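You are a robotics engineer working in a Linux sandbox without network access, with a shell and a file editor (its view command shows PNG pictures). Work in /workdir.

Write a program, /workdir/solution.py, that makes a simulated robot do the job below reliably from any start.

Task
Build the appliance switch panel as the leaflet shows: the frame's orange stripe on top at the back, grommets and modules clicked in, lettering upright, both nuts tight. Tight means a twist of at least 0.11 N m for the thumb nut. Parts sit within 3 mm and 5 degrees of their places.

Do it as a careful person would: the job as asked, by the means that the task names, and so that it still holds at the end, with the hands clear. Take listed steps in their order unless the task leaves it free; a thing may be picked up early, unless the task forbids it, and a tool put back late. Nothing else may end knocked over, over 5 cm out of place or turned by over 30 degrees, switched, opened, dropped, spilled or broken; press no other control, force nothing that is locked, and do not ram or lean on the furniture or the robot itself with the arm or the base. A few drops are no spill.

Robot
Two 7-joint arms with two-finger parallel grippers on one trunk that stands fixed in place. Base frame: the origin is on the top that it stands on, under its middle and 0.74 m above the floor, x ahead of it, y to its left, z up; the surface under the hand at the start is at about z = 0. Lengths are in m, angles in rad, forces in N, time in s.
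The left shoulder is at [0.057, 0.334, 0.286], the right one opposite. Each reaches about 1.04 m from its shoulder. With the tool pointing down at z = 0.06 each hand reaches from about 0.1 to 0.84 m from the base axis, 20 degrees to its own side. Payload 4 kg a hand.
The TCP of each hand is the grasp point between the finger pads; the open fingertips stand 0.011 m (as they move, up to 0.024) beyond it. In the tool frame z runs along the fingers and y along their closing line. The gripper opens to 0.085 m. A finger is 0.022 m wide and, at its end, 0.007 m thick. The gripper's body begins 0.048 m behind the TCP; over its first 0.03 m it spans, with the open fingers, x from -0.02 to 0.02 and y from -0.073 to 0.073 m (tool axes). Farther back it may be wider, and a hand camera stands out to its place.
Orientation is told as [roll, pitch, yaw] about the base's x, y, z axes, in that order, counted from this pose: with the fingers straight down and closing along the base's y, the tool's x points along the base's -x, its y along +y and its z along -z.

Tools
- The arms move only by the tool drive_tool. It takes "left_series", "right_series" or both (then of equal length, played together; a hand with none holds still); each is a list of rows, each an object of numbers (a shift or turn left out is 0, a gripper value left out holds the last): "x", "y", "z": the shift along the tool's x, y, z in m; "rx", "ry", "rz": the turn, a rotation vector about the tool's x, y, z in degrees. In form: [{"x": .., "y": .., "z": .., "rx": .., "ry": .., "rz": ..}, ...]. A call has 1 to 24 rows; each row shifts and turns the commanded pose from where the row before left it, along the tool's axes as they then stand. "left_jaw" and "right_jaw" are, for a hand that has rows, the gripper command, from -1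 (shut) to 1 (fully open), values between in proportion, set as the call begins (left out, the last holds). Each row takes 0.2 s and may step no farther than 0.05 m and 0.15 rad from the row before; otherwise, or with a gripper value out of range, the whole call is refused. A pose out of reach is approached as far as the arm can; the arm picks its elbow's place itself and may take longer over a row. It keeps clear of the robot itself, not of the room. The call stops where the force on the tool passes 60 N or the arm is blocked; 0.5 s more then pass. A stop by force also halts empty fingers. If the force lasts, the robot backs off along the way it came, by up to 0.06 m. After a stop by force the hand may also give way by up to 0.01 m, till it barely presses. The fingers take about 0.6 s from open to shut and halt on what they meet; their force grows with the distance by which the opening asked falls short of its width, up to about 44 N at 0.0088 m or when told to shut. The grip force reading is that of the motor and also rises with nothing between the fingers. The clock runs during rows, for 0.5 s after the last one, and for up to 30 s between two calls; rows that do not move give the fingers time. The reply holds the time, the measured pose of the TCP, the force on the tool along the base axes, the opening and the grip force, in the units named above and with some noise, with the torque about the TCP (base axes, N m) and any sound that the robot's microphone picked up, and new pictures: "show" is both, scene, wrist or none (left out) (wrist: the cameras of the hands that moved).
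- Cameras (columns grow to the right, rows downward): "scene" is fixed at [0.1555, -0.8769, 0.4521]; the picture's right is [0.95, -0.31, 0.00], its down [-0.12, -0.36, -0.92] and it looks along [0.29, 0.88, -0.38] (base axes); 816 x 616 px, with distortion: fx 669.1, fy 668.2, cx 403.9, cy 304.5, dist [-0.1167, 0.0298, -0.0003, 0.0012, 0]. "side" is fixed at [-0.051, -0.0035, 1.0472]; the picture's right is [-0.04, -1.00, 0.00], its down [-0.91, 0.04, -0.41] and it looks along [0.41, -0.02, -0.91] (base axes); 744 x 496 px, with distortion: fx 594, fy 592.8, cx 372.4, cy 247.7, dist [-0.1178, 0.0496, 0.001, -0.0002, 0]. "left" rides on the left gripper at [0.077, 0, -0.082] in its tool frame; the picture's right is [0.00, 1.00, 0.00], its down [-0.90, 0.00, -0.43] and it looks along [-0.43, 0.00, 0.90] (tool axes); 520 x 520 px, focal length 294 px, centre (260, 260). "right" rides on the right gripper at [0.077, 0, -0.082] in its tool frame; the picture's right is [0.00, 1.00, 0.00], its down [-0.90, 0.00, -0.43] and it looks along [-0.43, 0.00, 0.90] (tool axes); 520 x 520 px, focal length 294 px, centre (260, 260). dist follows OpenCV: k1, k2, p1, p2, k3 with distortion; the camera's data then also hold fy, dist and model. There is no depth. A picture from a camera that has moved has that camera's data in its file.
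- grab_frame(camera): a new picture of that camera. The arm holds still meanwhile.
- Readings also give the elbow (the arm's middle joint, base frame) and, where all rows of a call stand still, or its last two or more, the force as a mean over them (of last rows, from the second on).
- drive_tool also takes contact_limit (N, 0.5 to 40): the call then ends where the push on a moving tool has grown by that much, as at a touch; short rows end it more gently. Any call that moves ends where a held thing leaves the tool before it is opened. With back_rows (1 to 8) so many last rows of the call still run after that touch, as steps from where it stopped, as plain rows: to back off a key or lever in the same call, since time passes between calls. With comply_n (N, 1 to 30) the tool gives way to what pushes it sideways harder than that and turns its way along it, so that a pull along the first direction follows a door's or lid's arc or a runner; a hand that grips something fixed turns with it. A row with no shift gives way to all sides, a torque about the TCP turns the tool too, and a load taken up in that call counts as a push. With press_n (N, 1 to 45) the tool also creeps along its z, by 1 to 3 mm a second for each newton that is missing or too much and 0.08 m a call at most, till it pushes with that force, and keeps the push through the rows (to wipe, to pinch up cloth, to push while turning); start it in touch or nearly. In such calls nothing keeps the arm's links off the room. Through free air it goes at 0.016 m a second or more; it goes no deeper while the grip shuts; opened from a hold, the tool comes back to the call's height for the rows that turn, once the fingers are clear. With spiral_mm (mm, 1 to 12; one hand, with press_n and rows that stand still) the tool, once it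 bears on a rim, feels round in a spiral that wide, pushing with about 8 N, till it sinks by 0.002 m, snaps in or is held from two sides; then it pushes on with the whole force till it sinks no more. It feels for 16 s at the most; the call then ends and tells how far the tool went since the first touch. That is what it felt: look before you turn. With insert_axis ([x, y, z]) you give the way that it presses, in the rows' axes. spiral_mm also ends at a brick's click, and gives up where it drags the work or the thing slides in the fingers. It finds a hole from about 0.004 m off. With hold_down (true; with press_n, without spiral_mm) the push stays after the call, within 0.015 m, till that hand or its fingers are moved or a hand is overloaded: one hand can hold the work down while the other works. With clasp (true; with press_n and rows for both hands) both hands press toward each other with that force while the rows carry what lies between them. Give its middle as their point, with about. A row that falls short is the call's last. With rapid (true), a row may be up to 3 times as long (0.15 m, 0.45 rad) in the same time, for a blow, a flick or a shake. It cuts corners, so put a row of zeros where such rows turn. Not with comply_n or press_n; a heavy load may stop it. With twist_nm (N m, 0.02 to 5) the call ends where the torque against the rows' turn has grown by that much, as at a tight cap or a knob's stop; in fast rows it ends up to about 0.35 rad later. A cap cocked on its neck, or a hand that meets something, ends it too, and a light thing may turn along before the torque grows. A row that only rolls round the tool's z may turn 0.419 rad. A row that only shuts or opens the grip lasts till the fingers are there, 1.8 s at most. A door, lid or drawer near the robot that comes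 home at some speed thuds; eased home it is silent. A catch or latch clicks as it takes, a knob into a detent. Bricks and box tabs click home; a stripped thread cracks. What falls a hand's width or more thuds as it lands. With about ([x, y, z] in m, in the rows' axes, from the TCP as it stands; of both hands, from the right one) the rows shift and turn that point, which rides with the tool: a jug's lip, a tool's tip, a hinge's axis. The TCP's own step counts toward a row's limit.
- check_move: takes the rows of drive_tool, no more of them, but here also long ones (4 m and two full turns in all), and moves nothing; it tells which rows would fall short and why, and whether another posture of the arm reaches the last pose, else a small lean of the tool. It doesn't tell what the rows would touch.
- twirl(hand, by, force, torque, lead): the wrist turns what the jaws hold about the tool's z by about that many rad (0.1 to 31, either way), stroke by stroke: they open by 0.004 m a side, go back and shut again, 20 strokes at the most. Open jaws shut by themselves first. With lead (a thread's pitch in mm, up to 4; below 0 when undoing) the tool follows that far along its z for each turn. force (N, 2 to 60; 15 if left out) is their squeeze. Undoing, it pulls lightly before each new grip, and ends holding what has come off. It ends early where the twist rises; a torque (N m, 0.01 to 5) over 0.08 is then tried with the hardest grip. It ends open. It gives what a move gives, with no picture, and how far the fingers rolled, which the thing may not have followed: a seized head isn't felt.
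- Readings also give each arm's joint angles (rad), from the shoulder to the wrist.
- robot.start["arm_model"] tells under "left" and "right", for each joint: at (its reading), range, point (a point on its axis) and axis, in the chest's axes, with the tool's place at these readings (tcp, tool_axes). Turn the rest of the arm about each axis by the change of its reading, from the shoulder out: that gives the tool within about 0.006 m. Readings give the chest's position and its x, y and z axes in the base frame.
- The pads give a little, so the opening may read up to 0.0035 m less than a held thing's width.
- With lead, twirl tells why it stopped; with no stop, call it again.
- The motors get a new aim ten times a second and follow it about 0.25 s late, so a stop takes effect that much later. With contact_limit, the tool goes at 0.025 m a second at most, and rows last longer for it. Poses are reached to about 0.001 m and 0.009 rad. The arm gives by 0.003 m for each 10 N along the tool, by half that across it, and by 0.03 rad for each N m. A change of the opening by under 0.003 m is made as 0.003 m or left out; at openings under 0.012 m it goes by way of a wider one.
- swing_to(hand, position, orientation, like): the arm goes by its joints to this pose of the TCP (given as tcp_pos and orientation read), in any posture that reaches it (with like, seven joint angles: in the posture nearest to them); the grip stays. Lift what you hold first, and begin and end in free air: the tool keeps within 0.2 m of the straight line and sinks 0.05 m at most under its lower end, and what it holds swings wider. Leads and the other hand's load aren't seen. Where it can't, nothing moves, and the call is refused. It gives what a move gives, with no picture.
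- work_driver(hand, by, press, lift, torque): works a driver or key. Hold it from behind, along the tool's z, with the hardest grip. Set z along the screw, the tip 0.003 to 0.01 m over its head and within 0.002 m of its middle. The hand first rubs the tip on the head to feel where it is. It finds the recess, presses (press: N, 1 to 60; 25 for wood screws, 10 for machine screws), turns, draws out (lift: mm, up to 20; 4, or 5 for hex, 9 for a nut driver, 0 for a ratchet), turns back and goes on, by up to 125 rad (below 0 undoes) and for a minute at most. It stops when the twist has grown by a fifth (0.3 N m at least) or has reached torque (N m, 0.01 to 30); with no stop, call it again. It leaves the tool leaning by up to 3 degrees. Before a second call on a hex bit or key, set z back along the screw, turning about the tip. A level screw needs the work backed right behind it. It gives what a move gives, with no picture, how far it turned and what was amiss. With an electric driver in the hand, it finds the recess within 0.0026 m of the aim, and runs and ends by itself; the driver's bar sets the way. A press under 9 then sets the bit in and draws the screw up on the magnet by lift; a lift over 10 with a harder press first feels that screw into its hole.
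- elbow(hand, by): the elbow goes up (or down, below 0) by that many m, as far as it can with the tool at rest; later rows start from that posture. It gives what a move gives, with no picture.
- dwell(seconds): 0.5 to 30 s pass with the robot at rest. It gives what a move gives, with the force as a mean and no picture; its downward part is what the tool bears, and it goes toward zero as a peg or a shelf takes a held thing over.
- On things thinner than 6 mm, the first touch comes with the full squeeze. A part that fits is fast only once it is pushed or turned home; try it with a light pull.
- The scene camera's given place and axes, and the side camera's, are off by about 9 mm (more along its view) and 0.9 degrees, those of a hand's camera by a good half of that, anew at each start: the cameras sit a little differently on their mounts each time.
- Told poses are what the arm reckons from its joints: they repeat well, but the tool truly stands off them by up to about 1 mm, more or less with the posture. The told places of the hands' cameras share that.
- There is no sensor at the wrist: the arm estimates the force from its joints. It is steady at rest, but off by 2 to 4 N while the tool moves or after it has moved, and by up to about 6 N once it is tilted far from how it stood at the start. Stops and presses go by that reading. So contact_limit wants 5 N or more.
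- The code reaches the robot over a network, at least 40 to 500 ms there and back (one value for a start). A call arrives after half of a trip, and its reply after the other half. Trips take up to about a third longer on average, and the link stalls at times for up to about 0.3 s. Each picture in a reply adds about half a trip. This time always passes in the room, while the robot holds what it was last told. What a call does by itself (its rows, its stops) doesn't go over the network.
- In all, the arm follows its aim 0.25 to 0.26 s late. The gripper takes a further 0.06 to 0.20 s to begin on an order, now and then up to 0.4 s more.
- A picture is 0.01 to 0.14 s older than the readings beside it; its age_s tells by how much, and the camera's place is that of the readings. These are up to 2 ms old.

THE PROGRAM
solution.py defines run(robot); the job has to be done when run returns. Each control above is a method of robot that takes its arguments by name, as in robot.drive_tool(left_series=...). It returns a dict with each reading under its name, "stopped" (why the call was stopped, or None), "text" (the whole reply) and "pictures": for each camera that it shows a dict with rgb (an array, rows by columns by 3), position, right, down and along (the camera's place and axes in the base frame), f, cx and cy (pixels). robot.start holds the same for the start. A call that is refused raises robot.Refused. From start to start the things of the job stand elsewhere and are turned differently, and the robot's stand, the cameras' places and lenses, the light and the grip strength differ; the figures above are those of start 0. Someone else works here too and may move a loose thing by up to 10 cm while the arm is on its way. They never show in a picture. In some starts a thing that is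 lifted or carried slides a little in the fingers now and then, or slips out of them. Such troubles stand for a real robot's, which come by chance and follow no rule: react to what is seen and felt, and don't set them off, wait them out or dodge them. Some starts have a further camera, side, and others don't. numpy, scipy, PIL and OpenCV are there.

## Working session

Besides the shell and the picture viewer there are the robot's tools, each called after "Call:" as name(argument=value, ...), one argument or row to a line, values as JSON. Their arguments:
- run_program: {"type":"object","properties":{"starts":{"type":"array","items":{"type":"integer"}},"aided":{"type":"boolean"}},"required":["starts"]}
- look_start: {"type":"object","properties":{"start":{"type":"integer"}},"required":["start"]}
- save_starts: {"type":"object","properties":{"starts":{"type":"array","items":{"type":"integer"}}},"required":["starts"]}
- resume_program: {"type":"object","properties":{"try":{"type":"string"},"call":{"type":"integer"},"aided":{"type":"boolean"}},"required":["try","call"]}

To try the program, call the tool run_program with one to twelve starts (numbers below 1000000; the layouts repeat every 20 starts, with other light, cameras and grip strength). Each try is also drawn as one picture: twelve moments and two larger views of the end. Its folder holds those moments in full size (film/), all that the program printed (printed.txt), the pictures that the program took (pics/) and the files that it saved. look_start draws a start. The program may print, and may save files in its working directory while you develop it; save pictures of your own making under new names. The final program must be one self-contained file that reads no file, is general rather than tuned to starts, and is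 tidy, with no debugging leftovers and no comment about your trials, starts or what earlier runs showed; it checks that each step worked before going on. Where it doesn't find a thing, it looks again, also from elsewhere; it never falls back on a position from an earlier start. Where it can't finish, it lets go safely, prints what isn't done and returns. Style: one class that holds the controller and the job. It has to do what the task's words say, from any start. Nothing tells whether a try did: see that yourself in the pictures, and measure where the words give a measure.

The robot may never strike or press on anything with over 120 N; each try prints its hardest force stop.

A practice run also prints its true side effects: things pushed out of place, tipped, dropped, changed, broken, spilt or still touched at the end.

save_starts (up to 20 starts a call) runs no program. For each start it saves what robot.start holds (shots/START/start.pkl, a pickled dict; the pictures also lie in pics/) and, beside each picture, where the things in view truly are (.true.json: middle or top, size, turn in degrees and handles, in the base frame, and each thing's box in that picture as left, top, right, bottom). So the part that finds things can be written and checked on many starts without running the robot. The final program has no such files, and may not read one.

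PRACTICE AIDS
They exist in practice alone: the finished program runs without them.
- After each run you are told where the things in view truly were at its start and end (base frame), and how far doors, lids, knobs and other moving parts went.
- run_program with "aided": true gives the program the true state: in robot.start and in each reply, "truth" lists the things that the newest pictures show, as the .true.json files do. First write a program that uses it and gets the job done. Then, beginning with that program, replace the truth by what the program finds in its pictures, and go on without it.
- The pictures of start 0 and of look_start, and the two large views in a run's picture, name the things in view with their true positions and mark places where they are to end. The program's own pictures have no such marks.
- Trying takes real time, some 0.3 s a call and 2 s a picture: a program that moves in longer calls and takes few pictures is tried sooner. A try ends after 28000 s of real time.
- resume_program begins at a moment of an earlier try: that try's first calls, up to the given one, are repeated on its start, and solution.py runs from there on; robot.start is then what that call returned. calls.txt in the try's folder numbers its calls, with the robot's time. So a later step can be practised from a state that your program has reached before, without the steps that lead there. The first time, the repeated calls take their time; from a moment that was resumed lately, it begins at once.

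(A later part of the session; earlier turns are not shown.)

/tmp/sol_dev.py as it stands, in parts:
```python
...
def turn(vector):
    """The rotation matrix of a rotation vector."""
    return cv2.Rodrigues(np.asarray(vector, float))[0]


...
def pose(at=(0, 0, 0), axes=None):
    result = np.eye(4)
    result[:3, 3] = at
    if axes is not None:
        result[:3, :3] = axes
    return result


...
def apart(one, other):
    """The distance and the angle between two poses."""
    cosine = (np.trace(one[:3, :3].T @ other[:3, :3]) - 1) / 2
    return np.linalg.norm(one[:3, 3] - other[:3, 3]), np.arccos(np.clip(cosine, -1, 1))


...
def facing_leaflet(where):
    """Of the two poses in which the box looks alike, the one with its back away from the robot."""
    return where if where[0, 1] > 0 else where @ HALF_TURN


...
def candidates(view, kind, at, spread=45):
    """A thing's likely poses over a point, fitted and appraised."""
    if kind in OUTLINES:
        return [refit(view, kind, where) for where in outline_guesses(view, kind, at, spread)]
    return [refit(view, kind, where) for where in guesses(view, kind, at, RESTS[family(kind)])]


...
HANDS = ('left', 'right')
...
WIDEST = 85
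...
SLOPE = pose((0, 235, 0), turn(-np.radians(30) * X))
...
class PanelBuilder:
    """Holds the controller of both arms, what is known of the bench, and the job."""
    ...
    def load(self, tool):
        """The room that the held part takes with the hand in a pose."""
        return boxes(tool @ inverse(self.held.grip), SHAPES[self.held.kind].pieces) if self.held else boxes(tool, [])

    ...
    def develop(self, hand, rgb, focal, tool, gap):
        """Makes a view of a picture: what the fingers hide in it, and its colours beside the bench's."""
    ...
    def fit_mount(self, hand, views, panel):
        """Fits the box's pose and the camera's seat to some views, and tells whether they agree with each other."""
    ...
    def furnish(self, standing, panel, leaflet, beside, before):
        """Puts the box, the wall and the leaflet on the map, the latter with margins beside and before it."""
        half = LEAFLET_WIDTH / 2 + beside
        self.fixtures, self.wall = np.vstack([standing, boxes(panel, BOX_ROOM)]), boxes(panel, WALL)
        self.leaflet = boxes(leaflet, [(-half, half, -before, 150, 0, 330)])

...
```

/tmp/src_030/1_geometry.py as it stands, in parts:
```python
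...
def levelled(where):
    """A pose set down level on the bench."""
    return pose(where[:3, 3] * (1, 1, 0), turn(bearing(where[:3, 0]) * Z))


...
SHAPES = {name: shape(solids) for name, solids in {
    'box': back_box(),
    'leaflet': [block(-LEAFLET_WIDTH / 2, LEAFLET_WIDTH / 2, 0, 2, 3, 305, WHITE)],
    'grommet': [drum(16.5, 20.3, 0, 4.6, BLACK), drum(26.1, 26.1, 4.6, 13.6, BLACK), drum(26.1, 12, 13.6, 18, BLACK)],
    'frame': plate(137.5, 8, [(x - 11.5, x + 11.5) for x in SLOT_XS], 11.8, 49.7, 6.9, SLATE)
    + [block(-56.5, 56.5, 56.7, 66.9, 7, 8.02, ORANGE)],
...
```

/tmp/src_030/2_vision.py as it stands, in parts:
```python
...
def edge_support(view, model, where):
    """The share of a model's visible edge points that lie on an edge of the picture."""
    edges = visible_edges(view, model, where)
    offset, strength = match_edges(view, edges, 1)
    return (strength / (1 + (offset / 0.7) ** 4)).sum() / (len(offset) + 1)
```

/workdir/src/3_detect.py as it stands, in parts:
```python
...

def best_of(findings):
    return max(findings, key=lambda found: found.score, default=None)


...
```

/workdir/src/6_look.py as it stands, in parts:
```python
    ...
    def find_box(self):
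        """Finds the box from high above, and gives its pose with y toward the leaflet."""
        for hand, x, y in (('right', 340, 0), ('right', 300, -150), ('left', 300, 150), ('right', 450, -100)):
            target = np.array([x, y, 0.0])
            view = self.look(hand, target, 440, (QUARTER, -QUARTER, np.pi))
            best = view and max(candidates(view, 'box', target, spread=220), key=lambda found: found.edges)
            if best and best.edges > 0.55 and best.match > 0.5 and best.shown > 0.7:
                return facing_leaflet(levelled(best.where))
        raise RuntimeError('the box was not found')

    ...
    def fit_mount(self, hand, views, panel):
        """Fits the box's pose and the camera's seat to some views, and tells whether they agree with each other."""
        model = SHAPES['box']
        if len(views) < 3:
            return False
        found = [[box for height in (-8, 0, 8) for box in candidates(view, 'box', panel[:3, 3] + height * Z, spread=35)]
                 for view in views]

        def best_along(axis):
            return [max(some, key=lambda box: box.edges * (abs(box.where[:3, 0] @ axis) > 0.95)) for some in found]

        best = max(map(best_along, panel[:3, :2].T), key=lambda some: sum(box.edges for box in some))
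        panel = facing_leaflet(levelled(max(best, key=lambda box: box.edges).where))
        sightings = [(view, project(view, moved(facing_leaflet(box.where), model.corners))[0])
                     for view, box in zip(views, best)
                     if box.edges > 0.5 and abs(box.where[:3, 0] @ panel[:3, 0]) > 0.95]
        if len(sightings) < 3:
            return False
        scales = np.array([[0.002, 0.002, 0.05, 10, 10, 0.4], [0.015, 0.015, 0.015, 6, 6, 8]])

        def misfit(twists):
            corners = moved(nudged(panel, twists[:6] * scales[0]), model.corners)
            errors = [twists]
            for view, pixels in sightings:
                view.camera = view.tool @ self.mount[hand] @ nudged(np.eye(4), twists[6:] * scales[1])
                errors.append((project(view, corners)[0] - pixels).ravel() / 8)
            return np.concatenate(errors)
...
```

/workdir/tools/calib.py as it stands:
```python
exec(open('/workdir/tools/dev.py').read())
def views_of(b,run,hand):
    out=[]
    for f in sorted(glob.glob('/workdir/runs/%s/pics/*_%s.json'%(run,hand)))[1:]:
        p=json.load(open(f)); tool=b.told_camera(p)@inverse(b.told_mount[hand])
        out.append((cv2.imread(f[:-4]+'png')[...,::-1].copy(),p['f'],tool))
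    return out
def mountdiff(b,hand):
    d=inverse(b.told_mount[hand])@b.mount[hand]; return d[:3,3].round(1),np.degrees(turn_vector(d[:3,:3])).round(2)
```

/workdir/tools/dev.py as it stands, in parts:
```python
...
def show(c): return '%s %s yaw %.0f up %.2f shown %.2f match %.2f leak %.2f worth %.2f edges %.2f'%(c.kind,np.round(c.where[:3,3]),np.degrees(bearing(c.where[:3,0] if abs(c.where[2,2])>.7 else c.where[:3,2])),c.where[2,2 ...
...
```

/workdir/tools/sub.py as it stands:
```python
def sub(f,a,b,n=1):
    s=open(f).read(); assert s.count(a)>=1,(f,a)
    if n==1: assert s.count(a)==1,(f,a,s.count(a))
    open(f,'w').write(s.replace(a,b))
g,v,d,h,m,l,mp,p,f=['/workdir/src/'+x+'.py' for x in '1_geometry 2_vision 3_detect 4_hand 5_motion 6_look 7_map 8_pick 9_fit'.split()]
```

```bash
cd /workdir; sed -n '/^def levelled/,/^def /p;/^def align/,/^def /p' src/1_geometry.py src/2_vision.py; cat > /tmp/e.py <<'E'
exec(open('/workdir/tools/sub.py').read())
sub(d,'''def best_of(findings):''','''def box_candidates(view, at, spread):
    """The box's likely poses for a camera that may sit well before or behind where it is told to be."""
    return [found for shift in range(-28, 29, 7)
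            for found in candidates(view, 'box', at + shift * view.camera[:3, 2], spread)]


def best_of(findings):''')
sub(l,"max(candidates(view, 'box', target, spread=220), key","max(box_candidates(view, target, 220), key")
sub(l,"""        found = [[box for height in (-8, 0, 8) for box in candidates(view, 'box', panel[:3, 3] + height * Z, spread=35)]
                 for view in views]
""","""        found = [box_candidates(view, panel[:3, 3], 35) for view in views]
""")
E
python3 /tmp/e.py; cat > /tmp/a.py <<'E'
exec(open('/workdir/tools/calib.py').read())
S=pickle.load(open('shots/213/start.pkl','rb')); b=PanelBuilder(Record(start=S))
R=views_of(b,'031_start213','right'); L=views_of(b,'031_start213','left')
t0=time.process_time()
v=b.develop('right',*R[0],WIDEST); best=max(box_candidates(v,np.array([340,0,0.]),220),key=lambda f:f.edges); panel=facing_leaflet(levelled(best.where)); print(show(best),time.process_time()-t0)
b.furnish(b.fixtures,panel,panel@SLOPE,130,25)
print(b.fit_mount('right',[b.develop('right',*r,WIDEST) for r in R[1:6]],panel),mountdiff(b,'right'),b.panel['right'][:3,3],time.process_time()-t0)
for some in (L[:5],L[5:]):
    b.mount['left']=b.told_mount['left']; b.panel.pop('left',None)
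    V=[b.develop('left',*r,WIDEST) for r in some]
    print(b.fit_mount('left',V,panel),mountdiff(b,'left'),b.panel.get('left',np.eye(4))[:3,3],[round(edge_support(v,SHAPES['box'],b.panel['left']),2) for v in V],time.process_time()-t0)
E
OMP_NUM_THREADS=1 timeout 570 python3 /tmp/a.py
```

```text
def levelled(where):
    """A pose set down level on the bench."""
    return pose(where[:3, 3] * (1, 1, 0), turn(bearing(where[:3, 0]) * Z))


def apart(one, other):
def align(views, model, where, freedom, reaches, mount_freedom=None):
    """Fits a model's edges to pictures.

    The rows of freedom are the twists by which the pose may be off, each about as large as is likely.
    With mount_freedom the seat of the views' camera is fitted too, and the views are corrected by it.
    """
    mount_freedom = np.zeros((0, 6)) if mount_freedom is None else mount_freedom
    split = len(freedom)
    total = np.zeros(split + len(mount_freedom))
    for reach in reaches:
        matches = []
        for view in views:
            edges = visible_edges(view, model, where)
            offset, strength = match_edges(view, edges, reach)
            matches.append((edges, edges.pixels + edges.normal * offset[:, None], strength))
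        for _ in range(3):
            normal_matrix, gradient = np.eye(len(total)), total.copy()
            for view, (edges, target, strength) in zip(views, matches):
                points = moved(where, edges.points)
                pixels, depth = project(view, points)
                error = ((pixels - target) * edges.normal).sum(1)
                slant = ((pixels - view.centre) * edges.normal).sum(1)
                pull = np.c_[edges.normal * view.focal, -slant] / depth[:, None]
                push = pull @ view.camera[:3, :3].T
                local = moved(inverse(view.camera), points)
                rows = np.c_[np.c_[np.cross(points - where[:3, 3], push), push] @ freedom.T,
                             -np.c_[np.cross(local, pull), pull] @ mount_freedom.T]
                scale = max(reach / 3, 0.3)
                weight = strength ** 2 / (1 + (error / scale) ** 2) / (3 * scale) ** 2
                normal_matrix += rows.T @ (rows * weight[:, None])
                gradient += rows.T @ (error * weight)
            step = -np.linalg.solve(normal_matrix, gradient)
            total += step
            where = nudged(where, step[:split] @ freedom)
            for view in views:
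                view.camera = view.camera @ nudged(np.eye(4), step[split:] @ mount_freedom)
    return where


def edge_support(view, model, where):
box [317. 107. -15.] yaw 90 up 1.00 shown 1.00 match 0.94 leak 0.00 worth 0.77 edges 0.90 7.937850138
True (array([  1.2,  -0.5, -14.3]), array([-0.36,  0.16,  0.28])) [316.56 109.36  -0.29] 18.781435105
True (array([-3. , -0.8, 26.5]), array([-0.08, -0.77, -0.39])) [315.01 109.88   0.08] [np.float64(0.9), np.float64(0.74), np.float64(0.83), np.float64(0.84), np.float64(0.83)] 29.410419302
True (array([-3.6, -1. , 26.5]), array([-0.13, -0.6 , -0.68])) [314.96 109.78   0.05] [np.float64(0.87), np.float64(0.78), np.float64(0.82), np.float64(0.82), np.float64(0.82)] 39.953042659000005
```

```bash
cd /workdir; cat > /tmp/e.py <<'E'
exec(open('/workdir/tools/sub.py').read())
sub(d,"range(-28, 29, 7)","range(-35, 36, 7)")
sub(l,"[0.015, 0.015, 0.015, 6, 6, 8]","[0.015, 0.015, 0.015, 6, 6, 14]")
E
python3 /tmp/e.py; cat > /tmp/a.py <<'E'
exec(open('/workdir/tools/calib.py').read())
rng=np.random.default_rng(1)
for run in sorted(os.path.basename(x) for x in glob.glob('runs/028_*'))[:12]:
    b,D=load(run); true=dict(b.mount); P=dict(b.panel); b.panel={}
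    err={h:np.r_[rng.normal(0,0.012,3),rng.normal(0,7,2),rng.choice([-1,1])*rng.uniform(24,38)] for h in HANDS}
    b.mount={h:true[h]@pose(err[h][3:],turn(err[h][:3])) for h in HANDS}
    def V(l): return b.develop(l['hand'],cv2.imdecode(l['png'],1),l['focal'],l['tool'],l['gap'])
    L=D['log']; v=V(L[0]); best=max(box_candidates(v,np.array([340,0,0.]),220),key=lambda f:f.edges); panel=facing_leaflet(levelled(best.where))
    out='%s find e%.2f m%.2f s%.2f off %.0f %.0fdeg'%(run,best.edges,best.match,best.shown,apart(panel,P['right'])[0],np.degrees(apart(panel,P['right'])[1]))
    b.furnish(b.fixtures,panel,panel@SLOPE,130,25)
    for h in HANDS[::-1]:
        ls=[l for l in L[1:11] if l['hand']==h][:5]; ok=b.fit_mount(h,[V(l) for l in ls],panel)
        out+=' | %s %s %s'%(h,err[h][3:].round(),ok and '%.1fmm %.2fdeg panel %.1f'%(apart(b.mount[h],true[h])[0],np.degrees(apart(b.mount[h],true[h])[1]),apart(b.panel[h],P[h])[0]))
    print(out,flush=True)
E
OMP_NUM_THREADS=1 timeout 575 python3 /tmp/a.py
```

```text
028_start100 find e0.93 m0.96 s0.96 off 6 0deg | right [  0.   4. -29.] 0.1mm 0.03deg panel 0.0 | left [-9.  6. 36.] 0.0mm 0.03deg panel 0.0
028_start101 find e0.90 m0.93 s1.00 off 25 1deg | right [  7. -19. -34.] 0.4mm 0.14deg panel 0.0 | left [ 0. -2. 28.] 0.0mm 0.01deg panel 0.0
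028_start102 find e0.91 m0.93 s1.00 off 16 0deg | right [ -4. -12.  25.] 0.2mm 0.07deg panel 0.2 | left [  2.  15. -35.] 0.7mm 0.44deg panel 0.5
028_start103 find e0.90 m0.94 s1.00 off 9 1deg | right [ 6.  2. 27.] 0.1mm 0.08deg panel 0.0 | left [-1. -7. 31.] 0.1mm 0.06deg panel 0.0
028_start104 find e0.90 m0.95 s1.00 off 6 0deg | right [-7. -8. 28.] 0.0mm 0.01deg panel 0.0 | left [-8.  6. 31.] 0.1mm 0.18deg panel 0.0
028_start105 find e0.78 m0.88 s1.00 off 11 0deg | right [  6.  -2. -36.] 0.1mm 0.08deg panel 0.0 | left [-12.   2. -37.] 0.1mm 0.03deg panel 0.0
028_start106 find e0.82 m0.95 s1.00 off 5 0deg | right [ 3.  3. 27.] 0.0mm 0.03deg panel 0.0 | left [  1. -11.  25.] 0.1mm 0.01deg panel 0.0
028_start107 find e0.79 m0.94 s1.00 off 16 0deg | right [ 6. -1. 35.] 0.0mm 0.02deg panel 0.0 | left [  7. -16. -29.] 0.0mm 0.01deg panel 0.0
028_start108 find e0.88 m0.96 s0.99 off 7 1deg | right [  0.   0. -30.] 0.2mm 0.03deg panel 0.0 | left [-11.  12. -25.] 0.1mm 0.05deg panel 0.0
028_start109 find e0.79 m0.91 s1.00 off 24 1deg | right [  4.  -6. -28.] 0.1mm 0.21deg panel 0.0 | left [ 11. -11.  30.] 0.1mm 0.07deg panel 0.1
028_start110 find e0.89 m0.95 s1.00 off 22 1deg | right [-8. 10. 26.] 0.1mm 0.13deg panel 0.0 | left [ 2. -1. 37.] 0.4mm 0.13deg panel 0.1
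028_start111 find e0.90 m0.92 s1.00 off 17 1deg | right [ -6.  -3. -27.] 0.0mm 0.02deg panel 0.0 | left [-2.  3. 38.] 0.0mm 0.04deg panel 0.0
```

Call:
save_starts(
  starts=[300,301,302,303,304,305,306,307,308,309,310,311,312,313,314,315,316,317,318,319],
)

```text
shots/300: start.pkl, pics/000_scene.true.json, pics/000_right.true.json, pics/000_left.true.json, pics/000_side.true.json
shots/301: start.pkl, pics/000_scene.true.json, pics/000_right.true.json, pics/000_left.true.json, pics/000_side.true.json
shots/302: start.pkl, pics/000_scene.true.json, pics/000_right.true.json, pics/000_left.true.json, pics/000_side.true.json
shots/303: start.pkl, pics/000_scene.true.json, pics/000_right.true.json, pics/000_left.true.json, pics/000_side.true.json
shots/304: start.pkl, pics/000_scene.true.json, pics/000_right.true.json, pics/000_left.true.json, pics/000_side.true.json
shots/305: start.pkl, pics/000_scene.true.json, pics/000_right.true.json, pics/000_left.true.json, pics/000_side.true.json
shots/306: start.pkl, pics/000_scene.true.json, pics/000_right.true.json, pics/000_left.true.json, pics/000_side.true.json
shots/307: start.pkl, pics/000_scene.true.json, pics/000_right.true.json, pics/000_left.true.json, pics/000_side.true.json
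shots/308: start.pkl, pics/000_scene.true.json, pics/000_right.true.json, pics/000_left.true.json, pics/000_side.true.json
shots/309: start.pkl, pics/000_scene.true.json, pics/000_right.true.json, pics/000_left.true.json, pics/000_side.true.json
shots/310: start.pkl, pics/000_scene.true.json, pics/000_right.true.json, pics/000_left.true.json, pics/000_side.true.json
shots/311: start.pkl, pics/000_scene.true.json, pics/000_right.true.json, pics/000_left.true.json, pics/000_side.true.json
shots/312: start.pkl, pics/000_scene.true.json, pics/000_right.true.json, pics/000_left.true.json, pics/000_side.true.json
shots/313: start.pkl, pics/000_scene.true.json, pics/000_right.true.json, pics/000_left.true.json, pics/000_side.true.json
shots/314: start.pkl, pics/000_scene.true.json, pics/000_right.true.json, pics/000_left.true.json, pics/000_side.true.json
shots/315: start.pkl, pics/000_scene.true.json, pics/000_right.true.json, pics/000_left.true.json, pics/000_side.true.json
shots/316: start.pkl, pics/000_scene.true.json, pics/000_right.true.json, pics/000_left.true.json, pics/000_side.true.json
shots/317: start.pkl, pics/000_scene.true.json, pics/000_right.true.json, pics/000_left.true.json, pics/000_side.true.json
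shots/318: start.pkl, pics/000_scene.true.json, pics/000_right.true.json, pics/000_left.true.json, pics/000_side.true.json
shots/319: start.pkl, pics/000_scene.true.json, pics/000_right.true.json, pics/000_left.true.json, pics/000_side.true.json
```

Call:
save_starts(
  starts=[320,321,322,323,324,325,326,327,328,329,330,331,332,333,334,335,336,337,338,339],
)

```text
shots/320: start.pkl, pics/000_scene.true.json, pics/000_right.true.json, pics/000_left.true.json, pics/000_side.true.json
shots/321: start.pkl, pics/000_scene.true.json, pics/000_right.true.json, pics/000_left.true.json, pics/000_side.true.json
shots/322: start.pkl, pics/000_scene.true.json, pics/000_right.true.json, pics/000_left.true.json, pics/000_side.true.json
shots/323: start.pkl, pics/000_scene.true.json, pics/000_right.true.json, pics/000_left.true.json, pics/000_side.true.json
shots/324: start.pkl, pics/000_scene.true.json, pics/000_right.true.json, pics/000_left.true.json, pics/000_side.true.json
shots/325: start.pkl, pics/000_scene.true.json, pics/000_right.true.json, pics/000_left.true.json, pics/000_side.true.json
shots/326: start.pkl, pics/000_scene.true.json, pics/000_right.true.json, pics/000_left.true.json, pics/000_side.true.json
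shots/327: start.pkl, pics/000_scene.true.json, pics/000_right.true.json, pics/000_left.true.json, pics/000_side.true.json
shots/328: start.pkl, pics/000_scene.true.json, pics/000_right.true.json, pics/000_left.true.json, pics/000_side.true.json
shots/329: start.pkl, pics/000_scene.true.json, pics/000_right.true.json, pics/000_left.true.json, pics/000_side.true.json
shots/330: start.pkl, pics/000_scene.true.json, pics/000_right.true.json, pics/000_left.true.json, pics/000_side.true.json
shots/331: start.pkl, pics/000_scene.true.json, pics/000_right.true.json, pics/000_left.true.json, pics/000_side.true.json
shots/332: start.pkl, pics/000_scene.true.json, pics/000_right.true.json, pics/000_left.true.json, pics/000_side.true.json
shots/333: start.pkl, pics/000_scene.true.json, pics/000_right.true.json, pics/000_left.true.json, pics/000_side.true.json
shots/334: start.pkl, pics/000_scene.true.json, pics/000_right.true.json, pics/000_left.true.json, pics/000_side.true.json
shots/335: start.pkl, pics/000_scene.true.json, pics/000_right.true.json, pics/000_left.true.json, pics/000_side.true.json
shots/336: start.pkl, pics/000_scene.true.json, pics/000_right.true.json, pics/000_left.true.json, pics/000_side.true.json
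shots/337: start.pkl, pics/000_scene.true.json, pics/000_right.true.json, pics/000_left.true.json, pics/000_side.true.json
shots/338: start.pkl, pics/000_scene.true.json, pics/000_right.true.json, pics/000_left.true.json, pics/000_side.true.json
shots/339: start.pkl, pics/000_scene.true.json, pics/000_right.true.json, pics/000_left.true.json, pics/000_side.true.json
```

Call:
save_starts(
  starts=[340,341,342,343,344,345,346,347,348,349,350,351,352,353,354,355,356,357,358,359],
)

```text
shots/340: start.pkl, pics/000_scene.true.json, pics/000_right.true.json, pics/000_left.true.json, pics/000_side.true.json
shots/341: start.pkl, pics/000_scene.true.json, pics/000_right.true.json, pics/000_left.true.json, pics/000_side.true.json
shots/342: start.pkl, pics/000_scene.true.json, pics/000_right.true.json, pics/000_left.true.json, pics/000_side.true.json
shots/343: start.pkl, pics/000_scene.true.json, pics/000_right.true.json, pics/000_left.true.json, pics/000_side.true.json
shots/344: start.pkl, pics/000_scene.true.json, pics/000_right.true.json, pics/000_left.true.json, pics/000_side.true.json
shots/345: start.pkl, pics/000_scene.true.json, pics/000_right.true.json, pics/000_left.true.json, pics/000_side.true.json
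shots/346: start.pkl, pics/000_scene.true.json, pics/000_right.true.json, pics/000_left.true.json, pics/000_side.true.json
shots/347: start.pkl, pics/000_scene.true.json, pics/000_right.true.json, pics/000_left.true.json, pics/000_side.true.json
shots/348: start.pkl, pics/000_scene.true.json, pics/000_right.true.json, pics/000_left.true.json, pics/000_side.true.json
shots/349: start.pkl, pics/000_scene.true.json, pics/000_right.true.json, pics/000_left.true.json, pics/000_side.true.json
shots/350: start.pkl, pics/000_scene.true.json, pics/000_right.true.json, pics/000_left.true.json, pics/000_side.true.json
shots/351: start.pkl, pics/000_scene.true.json, pics/000_right.true.json, pics/000_left.true.json, pics/000_side.true.json
shots/352: start.pkl, pics/000_scene.true.json, pics/000_right.true.json, pics/000_left.true.json, pics/000_side.true.json
shots/353: start.pkl, pics/000_scene.true.json, pics/000_right.true.json, pics/000_left.true.json, pics/000_side.true.json
shots/354: start.pkl, pics/000_scene.true.json, pics/000_right.true.json, pics/000_left.true.json, pics/000_side.true.json
shots/355: start.pkl, pics/000_scene.true.json, pics/000_right.true.json, pics/000_left.true.json, pics/000_side.true.json
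shots/356: start.pkl, pics/000_scene.true.json, pics/000_right.true.json, pics/000_left.true.json, pics/000_side.true.json
shots/357: start.pkl, pics/000_scene.true.json, pics/000_right.true.json, pics/000_left.true.json, pics/000_side.true.json
shots/358: start.pkl, pics/000_scene.true.json, pics/000_right.true.json, pics/000_left.true.json, pics/000_side.true.json
shots/359: start.pkl, pics/000_scene.true.json, pics/000_right.true.json, pics/000_left.true.json, pics/000_side.true.json
```

Call:
save_starts(
  starts=[360,361,362,363,364,365,366,367,368,369,370,371,372,373,374,375,376,377,378,379],
)

```text
shots/360: start.pkl, pics/000_scene.true.json, pics/000_right.true.json, pics/000_left.true.json, pics/000_side.true.json
shots/361: start.pkl, pics/000_scene.true.json, pics/000_right.true.json, pics/000_left.true.json, pics/000_side.true.json
shots/362: start.pkl, pics/000_scene.true.json, pics/000_right.true.json, pics/000_left.true.json, pics/000_side.true.json
shots/363: start.pkl, pics/000_scene.true.json, pics/000_right.true.json, pics/000_left.true.json, pics/000_side.true.json
shots/364: start.pkl, pics/000_scene.true.json, pics/000_right.true.json, pics/000_left.true.json, pics/000_side.true.json
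shots/365: start.pkl, pics/000_scene.true.json, pics/000_right.true.json, pics/000_left.true.json, pics/000_side.true.json
shots/366: start.pkl, pics/000_scene.true.json, pics/000_right.true.json, pics/000_left.true.json, pics/000_side.true.json
shots/367: start.pkl, pics/000_scene.true.json, pics/000_right.true.json, pics/000_left.true.json, pics/000_side.true.json
shots/368: start.pkl, pics/000_scene.true.json, pics/000_right.true.json, pics/000_left.true.json, pics/000_side.true.json
shots/369: start.pkl, pics/000_scene.true.json, pics/000_right.true.json, pics/000_left.true.json, pics/000_side.true.json
shots/370: start.pkl, pics/000_scene.true.json, pics/000_right.true.json, pics/000_left.true.json, pics/000_side.true.json
shots/371: start.pkl, pics/000_scene.true.json, pics/000_right.true.json, pics/000_left.true.json, pics/000_side.true.json
shots/372: start.pkl, pics/000_scene.true.json, pics/000_right.true.json, pics/000_left.true.json, pics/000_side.true.json
shots/373: start.pkl, pics/000_scene.true.json, pics/000_right.true.json, pics/000_left.true.json, pics/000_side.true.json
shots/374: start.pkl, pics/000_scene.true.json, pics/000_right.true.json, pics/000_left.true.json, pics/000_side.true.json
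shots/375: start.pkl, pics/000_scene.true.json, pics/000_right.true.json, pics/000_left.true.json, pics/000_side.true.json
shots/376: start.pkl, pics/000_scene.true.json, pics/000_right.true.json, pics/000_left.true.json, pics/000_side.true.json
shots/377: start.pkl, pics/000_scene.true.json, pics/000_right.true.json, pics/000_left.true.json, pics/000_side.true.json
shots/378: start.pkl, pics/000_scene.true.json, pics/000_right.true.json, pics/000_left.true.json, pics/000_side.true.json
shots/379: start.pkl, pics/000_scene.true.json, pics/000_right.true.json, pics/000_left.true.json, pics/000_side.true.json
```

Call:
save_starts(
  starts=[380,381,382,383,384,385,386,387,388,389,390,391,392,393,394,395,396,397,398,399],
)

```text
shots/380: start.pkl, pics/000_scene.true.json, pics/000_right.true.json, pics/000_left.true.json, pics/000_side.true.json
shots/381: start.pkl, pics/000_scene.true.json, pics/000_right.true.json, pics/000_left.true.json, pics/000_side.true.json
shots/382: start.pkl, pics/000_scene.true.json, pics/000_right.true.json, pics/000_left.true.json, pics/000_side.true.json
shots/383: start.pkl, pics/000_scene.true.json, pics/000_right.true.json, pics/000_left.true.json, pics/000_side.true.json
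shots/384: start.pkl, pics/000_scene.true.json, pics/000_right.true.json, pics/000_left.true.json, pics/000_side.true.json
shots/385: start.pkl, pics/000_scene.true.json, pics/000_right.true.json, pics/000_left.true.json, pics/000_side.true.json
shots/386: start.pkl, pics/000_scene.true.json, pics/000_right.true.json, pics/000_left.true.json, pics/000_side.true.json
shots/387: start.pkl, pics/000_scene.true.json, pics/000_right.true.json, pics/000_left.true.json, pics/000_side.true.json
shots/388: start.pkl, pics/000_scene.true.json, pics/000_right.true.json, pics/000_left.true.json, pics/000_side.true.json
shots/389: start.pkl, pics/000_scene.true.json, pics/000_right.true.json, pics/000_left.true.json, pics/000_side.true.json
shots/390: start.pkl, pics/000_scene.true.json, pics/000_right.true.json, pics/000_left.true.json, pics/000_side.true.json
shots/391: start.pkl, pics/000_scene.true.json, pics/000_right.true.json, pics/000_left.true.json, pics/000_side.true.json
shots/392: start.pkl, pics/000_scene.true.json, pics/000_right.true.json, pics/000_left.true.json, pics/000_side.true.json
shots/393: start.pkl, pics/000_scene.true.json, pics/000_right.true.json, pics/000_left.true.json, pics/000_side.true.json
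shots/394: start.pkl, pics/000_scene.true.json, pics/000_right.true.json, pics/000_left.true.json, pics/000_side.true.json
shots/395: start.pkl, pics/000_scene.true.json, pics/000_right.true.json, pics/000_left.true.json, pics/000_side.true.json
shots/396: start.pkl, pics/000_scene.true.json, pics/000_right.true.json, pics/000_left.true.json, pics/000_side.true.json
shots/397: start.pkl, pics/000_scene.true.json, pics/000_right.true.json, pics/000_left.true.json, pics/000_side.true.json
shots/398: start.pkl, pics/000_scene.true.json, pics/000_right.true.json, pics/000_left.true.json, pics/000_side.true.json
shots/399: start.pkl, pics/000_scene.true.json, pics/000_right.true.json, pics/000_left.true.json, pics/000_side.true.json
```

Call:
save_starts(
  starts=[400,401,402,403,404,405,406,407,408,409,410,411,412,413,414,415,416,417,418,419],
)

```text
shots/400: start.pkl, pics/000_scene.true.json, pics/000_right.true.json, pics/000_left.true.json, pics/000_side.true.json
shots/401: start.pkl, pics/000_scene.true.json, pics/000_right.true.json, pics/000_left.true.json, pics/000_side.true.json
shots/402: start.pkl, pics/000_scene.true.json, pics/000_right.true.json, pics/000_left.true.json, pics/000_side.true.json
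shots/403: start.pkl, pics/000_scene.true.json, pics/000_right.true.json, pics/000_left.true.json, pics/000_side.true.json
shots/404: start.pkl, pics/000_scene.true.json, pics/000_right.true.json, pics/000_left.true.json, pics/000_side.true.json
shots/405: start.pkl, pics/000_scene.true.json, pics/000_right.true.json, pics/000_left.true.json, pics/000_side.true.json
shots/406: start.pkl, pics/000_scene.true.json, pics/000_right.true.json, pics/000_left.true.json, pics/000_side.true.json
shots/407: start.pkl, pics/000_scene.true.json, pics/000_right.true.json, pics/000_left.true.json, pics/000_side.true.json
shots/408: start.pkl, pics/000_scene.true.json, pics/000_right.true.json, pics/000_left.true.json, pics/000_side.true.json
shots/409: start.pkl, pics/000_scene.true.json, pics/000_right.true.json, pics/000_left.true.json, pics/000_side.true.json
shots/410: start.pkl, pics/000_scene.true.json, pics/000_right.true.json, pics/000_left.true.json, pics/000_side.true.json
shots/411: start.pkl, pics/000_scene.true.json, pics/000_right.true.json, pics/000_left.true.json, pics/000_side.true.json
shots/412: start.pkl, pics/000_scene.true.json, pics/000_right.true.json, pics/000_left.true.json, pics/000_side.true.json
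shots/413: start.pkl, pics/000_scene.true.json, pics/000_right.true.json, pics/000_left.true.json, pics/000_side.true.json
shots/414: start.pkl, pics/000_scene.true.json, pics/000_right.true.json, pics/000_left.true.json, pics/000_side.true.json
shots/415: start.pkl, pics/000_scene.true.json, pics/000_right.true.json, pics/000_left.true.json, pics/000_side.true.json
shots/416: start.pkl, pics/000_scene.true.json, pics/000_right.true.json, pics/000_left.true.json, pics/000_side.true.json
shots/417: start.pkl, pics/000_scene.true.json, pics/000_right.true.json, pics/000_left.true.json, pics/000_side.true.json
shots/418: start.pkl, pics/000_scene.true.json, pics/000_right.true.json, pics/000_left.true.json, pics/000_side.true.json
shots/419: start.pkl, pics/000_scene.true.json, pics/000_right.true.json, pics/000_left.true.json, pics/000_side.true.json
```

```bash
cd /workdir; ls; ls runs | tail -15; wc -l src/*.py; cat tools/mk.sh
```

```text
__pycache__
pics
runs
shots
solution.py
src
start0
tools
view
030_start141
030_start142
030_start143
031_start208
031_start209
031_start210
031_start211
031_start212
031_start213
031_start214
031_start215
031_start216
031_start217
031_start218
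031_start219
   272 src/1_geometry.py
   149 src/2_vision.py
   325 src/3_detect.py
   256 src/4_hand.py
   246 src/5_motion.py
   107 src/6_look.py
   268 src/7_map.py
   277 src/8_pick.py
   224 src/9_fit.py
  2124 total
#!/bin/bash
# usage: mk.sh [extra files]  -> builds /workdir/solution.py
cat /workdir/src/[0-9]*.py "$@" > /workdir/solution.py; python3 -m py_compile /workdir/solution.py
```

```bash
cd /workdir; cat src/6_look.py; cat tools/debug.py; ls shots | head -150 | tr '\n' ' '
```

```text
    # ------------------------------------------------------------ looking

    def photo(self, hand):
        """A view from a hand's camera, with the hand at rest."""
        self.play(hand, [STILL], show='wrist')
        picture = self.reading['pictures'][hand]
        axes = self.told_camera(picture)[:3, :3] @ self.told_mount[hand][:3, :3].T
        return self.develop(hand, picture['rgb'], picture['f'], pose(self.tool(hand)[:3, 3], axes), self.gap(hand))

    def develop(self, hand, rgb, focal, tool, gap):
        """Makes a view of a picture: what the fingers hide in it, and its colours beside the bench's."""
        view = Record(hand=hand, rgb=np.float32(rgb), focal=focal, centre=(np.array(rgb.shape[1::-1]) - 1) / 2,
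                      tool=tool, camera=tool @ self.mount[hand], likeness={}, blockers=np.zeros((0, 5, 3)))
        view.hidden = footprint(view, hand_boxes(tool, gap)[:7], 3 if hand in self.panel else 25)
        view.tints = tints(view.rgb)
        pixels, depth = project(view, BENCH_GRID[60:156:2, 45:255:2].reshape(-1, 3))
        covered = view.hidden | footprint(view, np.vstack([self.obstacles(), self.load(tool)]), 4)
        sample = pick_from(view.tints, pixels[(depth > 1) & ~pick_from(covered, pixels, True)])
        if len(sample) > 150:
            self.bench_tint[hand] = np.median(sample, 0)
        view.bench = self.bench_tint.setdefault(hand, np.median(view.tints, (0, 1)))
        return view

    def viewpoint(self, hand, target, distance, heading, lean):
        """The hand's pose that puts a point in the part of the picture that is clear of the fingers."""
        axes = hand_axes(heading, lean)
        return pose(target - axes @ moved(self.mount[hand], distance * unit(np.array([0, -0.2, 1]))), axes)

    def look(self, hand, target, distance, headings, leans=(-0.23, -0.5, 0.1, -0.8)):
        """A view of a point from the best of some headings and leans, or None where none can be reached."""
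        room, here = np.vstack([self.obstacles(), self.wall]), self.tool(hand)
        choices = []
        for rank, lean in enumerate(leans):
            for heading in headings:
                where = self.viewpoint(hand, target, distance, heading, lean)
                choices.append((self.strain(hand, where) + 1.5 * rank + 0.2 * apart(here, where)[1], where))
        choices.sort(key=lambda choice: choice[0])
        fitting = [where for cost, where in choices if cost < 40 and self.has_room(hand, where)
                   and min(clearance(hand_boxes(where, WIDEST), room), lowest(hand_boxes(where, WIDEST))) > 20]
        for where in fitting[:3]:
            if self.travel(hand, where, WIDEST):
                return self.photo(hand)
        return None

    def find_box(self):
        """Finds the box from high above, and gives its pose with y toward the leaflet."""
        for hand, x, y in (('right', 340, 0), ('right', 300, -150), ('left', 300, 150), ('right', 450, -100)):
            target = np.array([x, y, 0.0])
            view = self.look(hand, target, 440, (QUARTER, -QUARTER, np.pi))
            best = view and max(box_candidates(view, target, 220), key=lambda found: found.edges)
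            if best and best.edges > 0.55 and best.match > 0.5 and best.shown > 0.7:
                return facing_leaflet(levelled(best.where))
        raise RuntimeError('the box was not found')

    def look_round(self, hand, target, nearer=0):
        """Views of a point from all round, from other sides than the last time."""
        outward, side = bearing(target - self.arms[hand].shoulder), self.arms[hand].side
        views, shift = [], next(self.shifts[hand])
        for offset, lean, distance in ROUND_TOUR:
            headings = outward - side * offset + shift + np.array([0, 0.4, -0.4])
            views.append(self.look(hand, target, distance - nearer, headings, (lean, lean / 2, -0.23)))
        return [view for view in views if view]

    def calibrate(self, hand, panel):
        """Views the box from all round, and fits its pose together with the seat of the hand's camera."""
        views = self.look_round(hand, panel[:3, 3] + 25 * Z)
        if not self.fit_mount(hand, views, panel):
            return []
        return [self.develop(hand, view.rgb, view.focal, view.tool, WIDEST) for view in views]

    def fit_mount(self, hand, views, panel):
        """Fits the box's pose and the camera's seat to some views, and tells whether they agree with each other."""
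        model = SHAPES['box']
        if len(views) < 3:
            return False
        found = [box_candidates(view, panel[:3, 3], 35) for view in views]

        def best_along(axis):
            return [max(some, key=lambda box: box.edges * (abs(box.where[:3, 0] @ axis) > 0.95)) for some in found]

        best = max(map(best_along, panel[:3, :2].T), key=lambda some: sum(box.edges for box in some))
        panel = facing_leaflet(levelled(max(best, key=lambda box: box.edges).where))
        sightings = [(view, project(view, moved(facing_leaflet(box.where), model.corners))[0])
                     for view, box in zip(views, best)
                     if box.edges > 0.5 and abs(box.where[:3, 0] @ panel[:3, 0]) > 0.95]
        if len(sightings) < 3:
            return False
        scales = np.array([[0.002, 0.002, 0.05, 10, 10, 0.4], [0.015, 0.015, 0.015, 6, 6, 14]])

        def misfit(twists):
            corners = moved(nudged(panel, twists[:6] * scales[0]), model.corners)
            errors = [twists]
            for view, pixels in sightings:
                view.camera = view.tool @ self.mount[hand] @ nudged(np.eye(4), twists[6:] * scales[1])
                errors.append((project(view, corners)[0] - pixels).ravel() / 8)
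            return np.concatenate(errors)

        twists = least_squares(misfit, np.zeros(12)).x
        misfit(twists)
        views = [view for view, _ in sightings]
        panel = align(views, model, nudged(panel, twists[:6] * scales[0]), np.diag(scales[0]),
                      (3, 2, 1.5, 1, 1), np.diag(scales[1]))
        if np.median([edge_support(view, model, panel) for view in views]) < 0.55:
            return False
        self.panel[hand], self.mount[hand] = panel, inverse(views[0].tool) @ views[0].camera
        return True


def run(robot):
    import time, pickle, traceback, zlib
    import sys; OUT = sys.stdout; sys.stdout = open('dbg.txt', 'w', buffering=1)
    np.set_printoptions(precision=1, suppress=True, linewidth=200)
    RES = globals().get('RESUME')
    if RES:
        def off(l): return abs(l['t'] - robot.start['time']) + np.linalg.norm(l['tool'][:3, 3] - 1000 * np.array(robot.start[l['hand'] + '_tcp_pos']))
        D = min((pickle.load(open('/workdir/runs/%s/log.pkl' % r, 'rb')) for r in RES), key=lambda D: min(map(off, D['log']))); l = min(D['log'], key=off); s = l['state']; print('resumed', l['tag'], l['t'], off(l))
        b = PanelBuilder(Record(start=D['start'])); b.robot = robot; b.reading = robot.start; b.mount = D['mount']; b.panel = D['panel']; b.free = D['free']
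        b.parts = [Record(**{'perched': False, **p}) for p in s['parts']]; b.fitted = [Record(**p) for p in s['fitted']]; b.held = s['held'] and Record(**{'perched': False, **s['held']}); b.fixtures = s['fixtures']
        for k, v in s.get('more', {}).items(): setattr(b, k, v)
        if b.lost: b.lost = Record(**b.lost)
        if 'more' not in s: b.parked = {HANDS[l['hand'] == 'left']}
        b.survey = lambda: None; START = D['start']
    else: b = PanelBuilder(robot); START = dict(robot.start)
    LOG = []; t0 = time.time(); c0 = time.process_time(); tag = ['']
    def P(*a): print('%4.0f' % b.reading['time'], *a)
    def wrap(name, after=None, before=None):
        f = getattr(b, name)
        def g(*a, **k):
            old = tag[0]; tag[0] = name
            pre = before(*a, **k) if before else None
            try: r = f(*a, **k)
            finally: tag[0] = old
            if after: after(r, pre, *a, **k)
            return r
        setattr(b, name, g)
    def snap(): return dict(parts=[dict(vars(p)) for p in b.parts], fitted=[dict(vars(p)) for p in b.fitted], held=b.held and dict(vars(b.held)), fixtures=b.fixtures, more=dict(parked=set(b.parked), rests=list(b.rests), bench_tint=dict(b.bench_tint), lost=b.lost and dict(vars(b.lost)), wall=b.wall, leaflet=b.leaflet))
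    ph = b.photo
    def photo(hand):
        v = ph(hand)
        LOG.append(dict(tag=tag[0], hand=hand, png=cv2.imencode('.png', np.uint8(v.rgb))[1], focal=v.focal, tool=v.tool, gap=b.gap(hand), t=b.reading['time'], truth=b.reading.get('truth'), state=snap()))
        return v
    b.photo = photo
    def dlt(A, B):
        d = inverse(A) @ B
        return '%s %s' % (d[:3, 3], np.degrees(turn_vector(d[:3, :3])))
    def desc(p): return '%s@%s^%.1f' % (p.kind, p.where[:2, 3].round().astype(int), p.where[2, 2])
    wrap('survey', lambda r, pre: P('SURVEY', len(LOG), 'pics, panel', b.panel['left'][:3, 3], b.panel['right'][:3, 3], 'missing', {k: b.missing(k) for k in KEY_PAINT if b.missing(k)}, 'real %.0f' % (time.time() - t0)))
    wrap('choose', lambda r, pre, kind, at: P('PLAN', kind, r and '%s %s %s cost %.1f lean %.0f' % (desc(r.part), r.hand, {'fit': 'direct', 'stand': 'STAGE', 'free': 'FREE'}[r.aim], r.cost, np.degrees(np.arccos(min(-r.tool[2, 2], 1))))))
    wrap('pick', lambda r, pre, plan, at: P('  picked gap %.1f' % b.gap(plan.hand), r, 'moved %.1f' % apart(pre, plan.part.where)[0], '#%d' % (len(LOG) - 1)), lambda plan, at: plan.part.where)
    wrap('inspect', lambda v, pre: P('  inhand', dlt(inverse(pre), inverse(b.held.grip)), 'e%.2f' % edge_support(v, SHAPES[b.held.kind], v.tool @ inverse(b.held.grip)), '#%d' % (len(LOG) - 1)), lambda: b.held.grip)
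    wrap('seat_in', lambda r, pre, view, kind, at: P('  seat', dlt(b.panel[view.hand] @ pose(at), r)))
    wrap('lower', lambda r, pre, hand, goal, entry: P('  lower rise %.1f' % r, (b.tool(hand) - goal)[:2, 3], b.heard, str(b.reading['stopped'])[:30]))
    wrap('press', lambda r, pre, hand, goal, force, **o: P('  press', o, 'rise %.1f' % r, (b.tool(hand) - goal)[:2, 3], b.heard, str(b.reading['stopped'])[:60]))
    def seen(kind, seat):
        l = LOG[-1]; v = b.unblocked(b.develop(l['hand'], cv2.imdecode(l['png'], 1), l['focal'], l['tool'], l['gap']), kind, seat)
        w = align([v], SHAPES[kind], seat, np.diag([0.02, 0.02, 0.02, 1, 1, 2]), (5, 3, 2, 1.5, 1, 1)); return dlt(seat, w) + ' e%.2f' % edge_support(v, SHAPES[kind], w)
    wrap('seen_in_seat', lambda r, pre, hand, kind, seat: P('  SEATED' if r else '  NOT SEATED', seen(kind, seat), '#%d' % (len(LOG) - 1)))
    wrap('push_home', lambda r, pre, *a: P('  pushed home', b.heard))
    wrap('set_down', lambda r, pre: P('  set down', [desc(p) for p in b.parts[-1:]]))
    wrap('cross', lambda r, pre, hand, goal, gap=None: r or P('  no route', hand, goal[:3, 3], goal[:3, 2], np.array(b.reading[hand + '_joint angles'])))
    wrap('swing', lambda r, pre, hand, goal: np.abs(b.stance(hand).angles - goal.angles).max() > 0.25 and P('  swing off', hand, pre, goal.angles, b.stance(hand).angles), lambda hand, goal: b.stance(hand).angles)
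    wrap('let_go', lambda r, pre: P('  let go'))
    wrap('recover', lambda r, pre, kind, spot: P('  recovered', kind, spot, b.missing(kind), [desc(p) + ' z%.0f' % p.where[2, 3] for p in b.parts if p.kind == kind]))
    wrap('hunt', lambda r, pre, kind, spot: P('  hunt', kind, spot, r, '#%d-%d' % (pre, len(LOG) - 1)), lambda *a: len(LOG))
    wrap('look')
    tw = robot.twirl
    def twirl(**k):
        r = tw(**k); print('     twirl', r['fingers rolled'], r['strokes'], r['stopped'], 'z %.1f' % (1000 * r[k['hand'] + '_tcp_pos'][2]), r.get('heard')); return r
    robot.twirl = twirl
    CALLS = []
    def logged(name):
        f = getattr(robot, name)
        def g(**k):
            r = f(**k); CALLS.append((name, tag[0], k, {a: v for a, v in r.items() if a not in ('pictures', 'text') or (a == 'text' and name == 'check_move')})); return r
        setattr(robot, name, g)
    for name in ('drive_tool', 'check_move', 'swing_to', 'elbow', 'twirl'): logged(name)
    cm = robot.check_move
    def chk(**k):
        r = cm(**k)
        if 'fall short' in r['text']: P('  check', tag[0], r['text'][:150])
        return r
    robot.check_move = chk
    nt = b.note
    def note(reply):
        s = nt(reply)
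        if s and tag[0] not in ('lower', 'set_down') and 'twist' not in s: P('  stop in', tag[0], s[:110])
        if reply.get('heard') and tag[0] not in ('lower', 'press'): P('  heard in', tag[0], reply['heard'])
        return s
    b.note = note
    try: globals().get('EXPERIMENT', lambda b, P: b.build())(b, P)
    except Exception: traceback.print_exc(file=__import__('sys').stdout)
    finally:
        P('END fitted', len(b.fitted), 'pics', len(LOG), 'real %.0f cpu %.0f' % (time.time() - t0, time.process_time() - c0))
        sys.stdout = OUT; print('fitted', len(b.fitted))
        pickle.dump(dict(log=LOG, calls=CALLS, start=START, mount=b.mount, panel=b.panel, free=b.free, state=snap()), open('log.pkl', 'wb'))
0 1 10 11 12 13 14 15 16 17 18 19 2 213 3 300 301 302 303 304 305 306 307 308 309 310 311 312 313 314 315 316 317 318 319 320 321 322 323 324 325 326 327 328 329 330 331 332 333 334 335 336 337 338 339 340 341 342 343 344 345 346 347 348 349 350 351 352 353 354 355 356 357 358 359 360 361 362 363 364 365 366 367 368 369 370 371 372 373 374 375 376 377 378 379 380 381 382 383 384 385 386 387 388 389 390 391 392 393 394 395 396 397 398 399 4 400 401 402 403 404 405 406 407 408 409 410 411 412 413 414 415 416 417 418 419 5 6 7 8 9 
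```

```bash
cd /workdir; python3 - <<'E'
import pickle
s=pickle.load(open('shots/300/start.pkl','rb'))
print(s.keys())
for k,v in s['pictures'].items():
    print(k,{a:(b if a!='rgb' else b.shape) for a,b in v.items()})
E
ls shots/300 shots/300/pics
```

```text
dict_keys(['stopped', 'text', 'time', 'left_tcp_pos', 'left_orientation', 'left_contact_force', 'left_wrist_torque', 'left_gripper_width', 'left_grip_force', 'left_joint angles', 'left_elbow', 'right_tcp_pos', 'right_orientation', 'right_contact_force', 'right_wrist_torque', 'right_gripper_width', 'right_grip_force', 'right_joint angles', 'right_elbow', 'chest position', 'chest axes', 'pictures', 'arm_model'])
scene {'position': array([0.0776, 0.8492, 0.4717]), 'right': array([-0.9112, -0.412 ,  0.    ]), 'down': array([-0.1522,  0.3366, -0.9292]), 'along': array([ 0.3829, -0.8467, -0.3695]), 'f': 728.9, 'cx': 403.9, 'cy': 304.5, 'fy': 727.9, 'dist': array([-0.1167,  0.0298, -0.0003,  0.0012,  0.    ]), 'model': 'radial', 'age_s': 0.031, 'rgb': (616, 816, 3)}
right {'position': array([ 0.3583, -0.1509,  0.4303]), 'right': array([-3.7e-03,  1.0e+00, -5.0e-04]), 'down': array([0.9027, 0.0036, 0.4302]), 'along': array([ 0.4302,  0.0012, -0.9027]), 'f': 293.5, 'cx': 260.0, 'cy': 260.0, 'age_s': 0.042, 'rgb': (520, 520, 3)}
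left {'position': array([0.3417, 0.1897, 0.3862]), 'right': array([9.e-04, 1.e+00, 6.e-04]), 'down': array([ 0.9024, -0.0011,  0.4309]), 'along': array([ 4.309e-01,  2.000e-04, -9.024e-01]), 'f': 293.5, 'cx': 260.0, 'cy': 260.0, 'age_s': 0.052, 'rgb': (520, 520, 3)}
side {'position': array([0.1538, 0.008 , 1.1102]), 'right': array([-0.1109, -0.9938,  0.    ]), 'down': array([-0.9705,  0.1083, -0.2156]), 'along': array([ 0.2143, -0.0239, -0.9765]), 'f': 594.0, 'cx': 372.4, 'cy': 247.7, 'fy': 592.8, 'dist': array([-0.1178,  0.0496,  0.001 , -0.0002,  0.    ]), 'model': 'radial', 'age_s': 0.029, 'rgb': (496, 744, 3)}
shots/300:
pics
start.pkl

shots/300/pics:
000_left.json
000_left.png
000_left.true.json
000_right.json
000_right.png
000_right.true.json
000_scene.json
000_scene.png
000_scene.true.json
000_side.json
000_side.png
000_side.true.json
```

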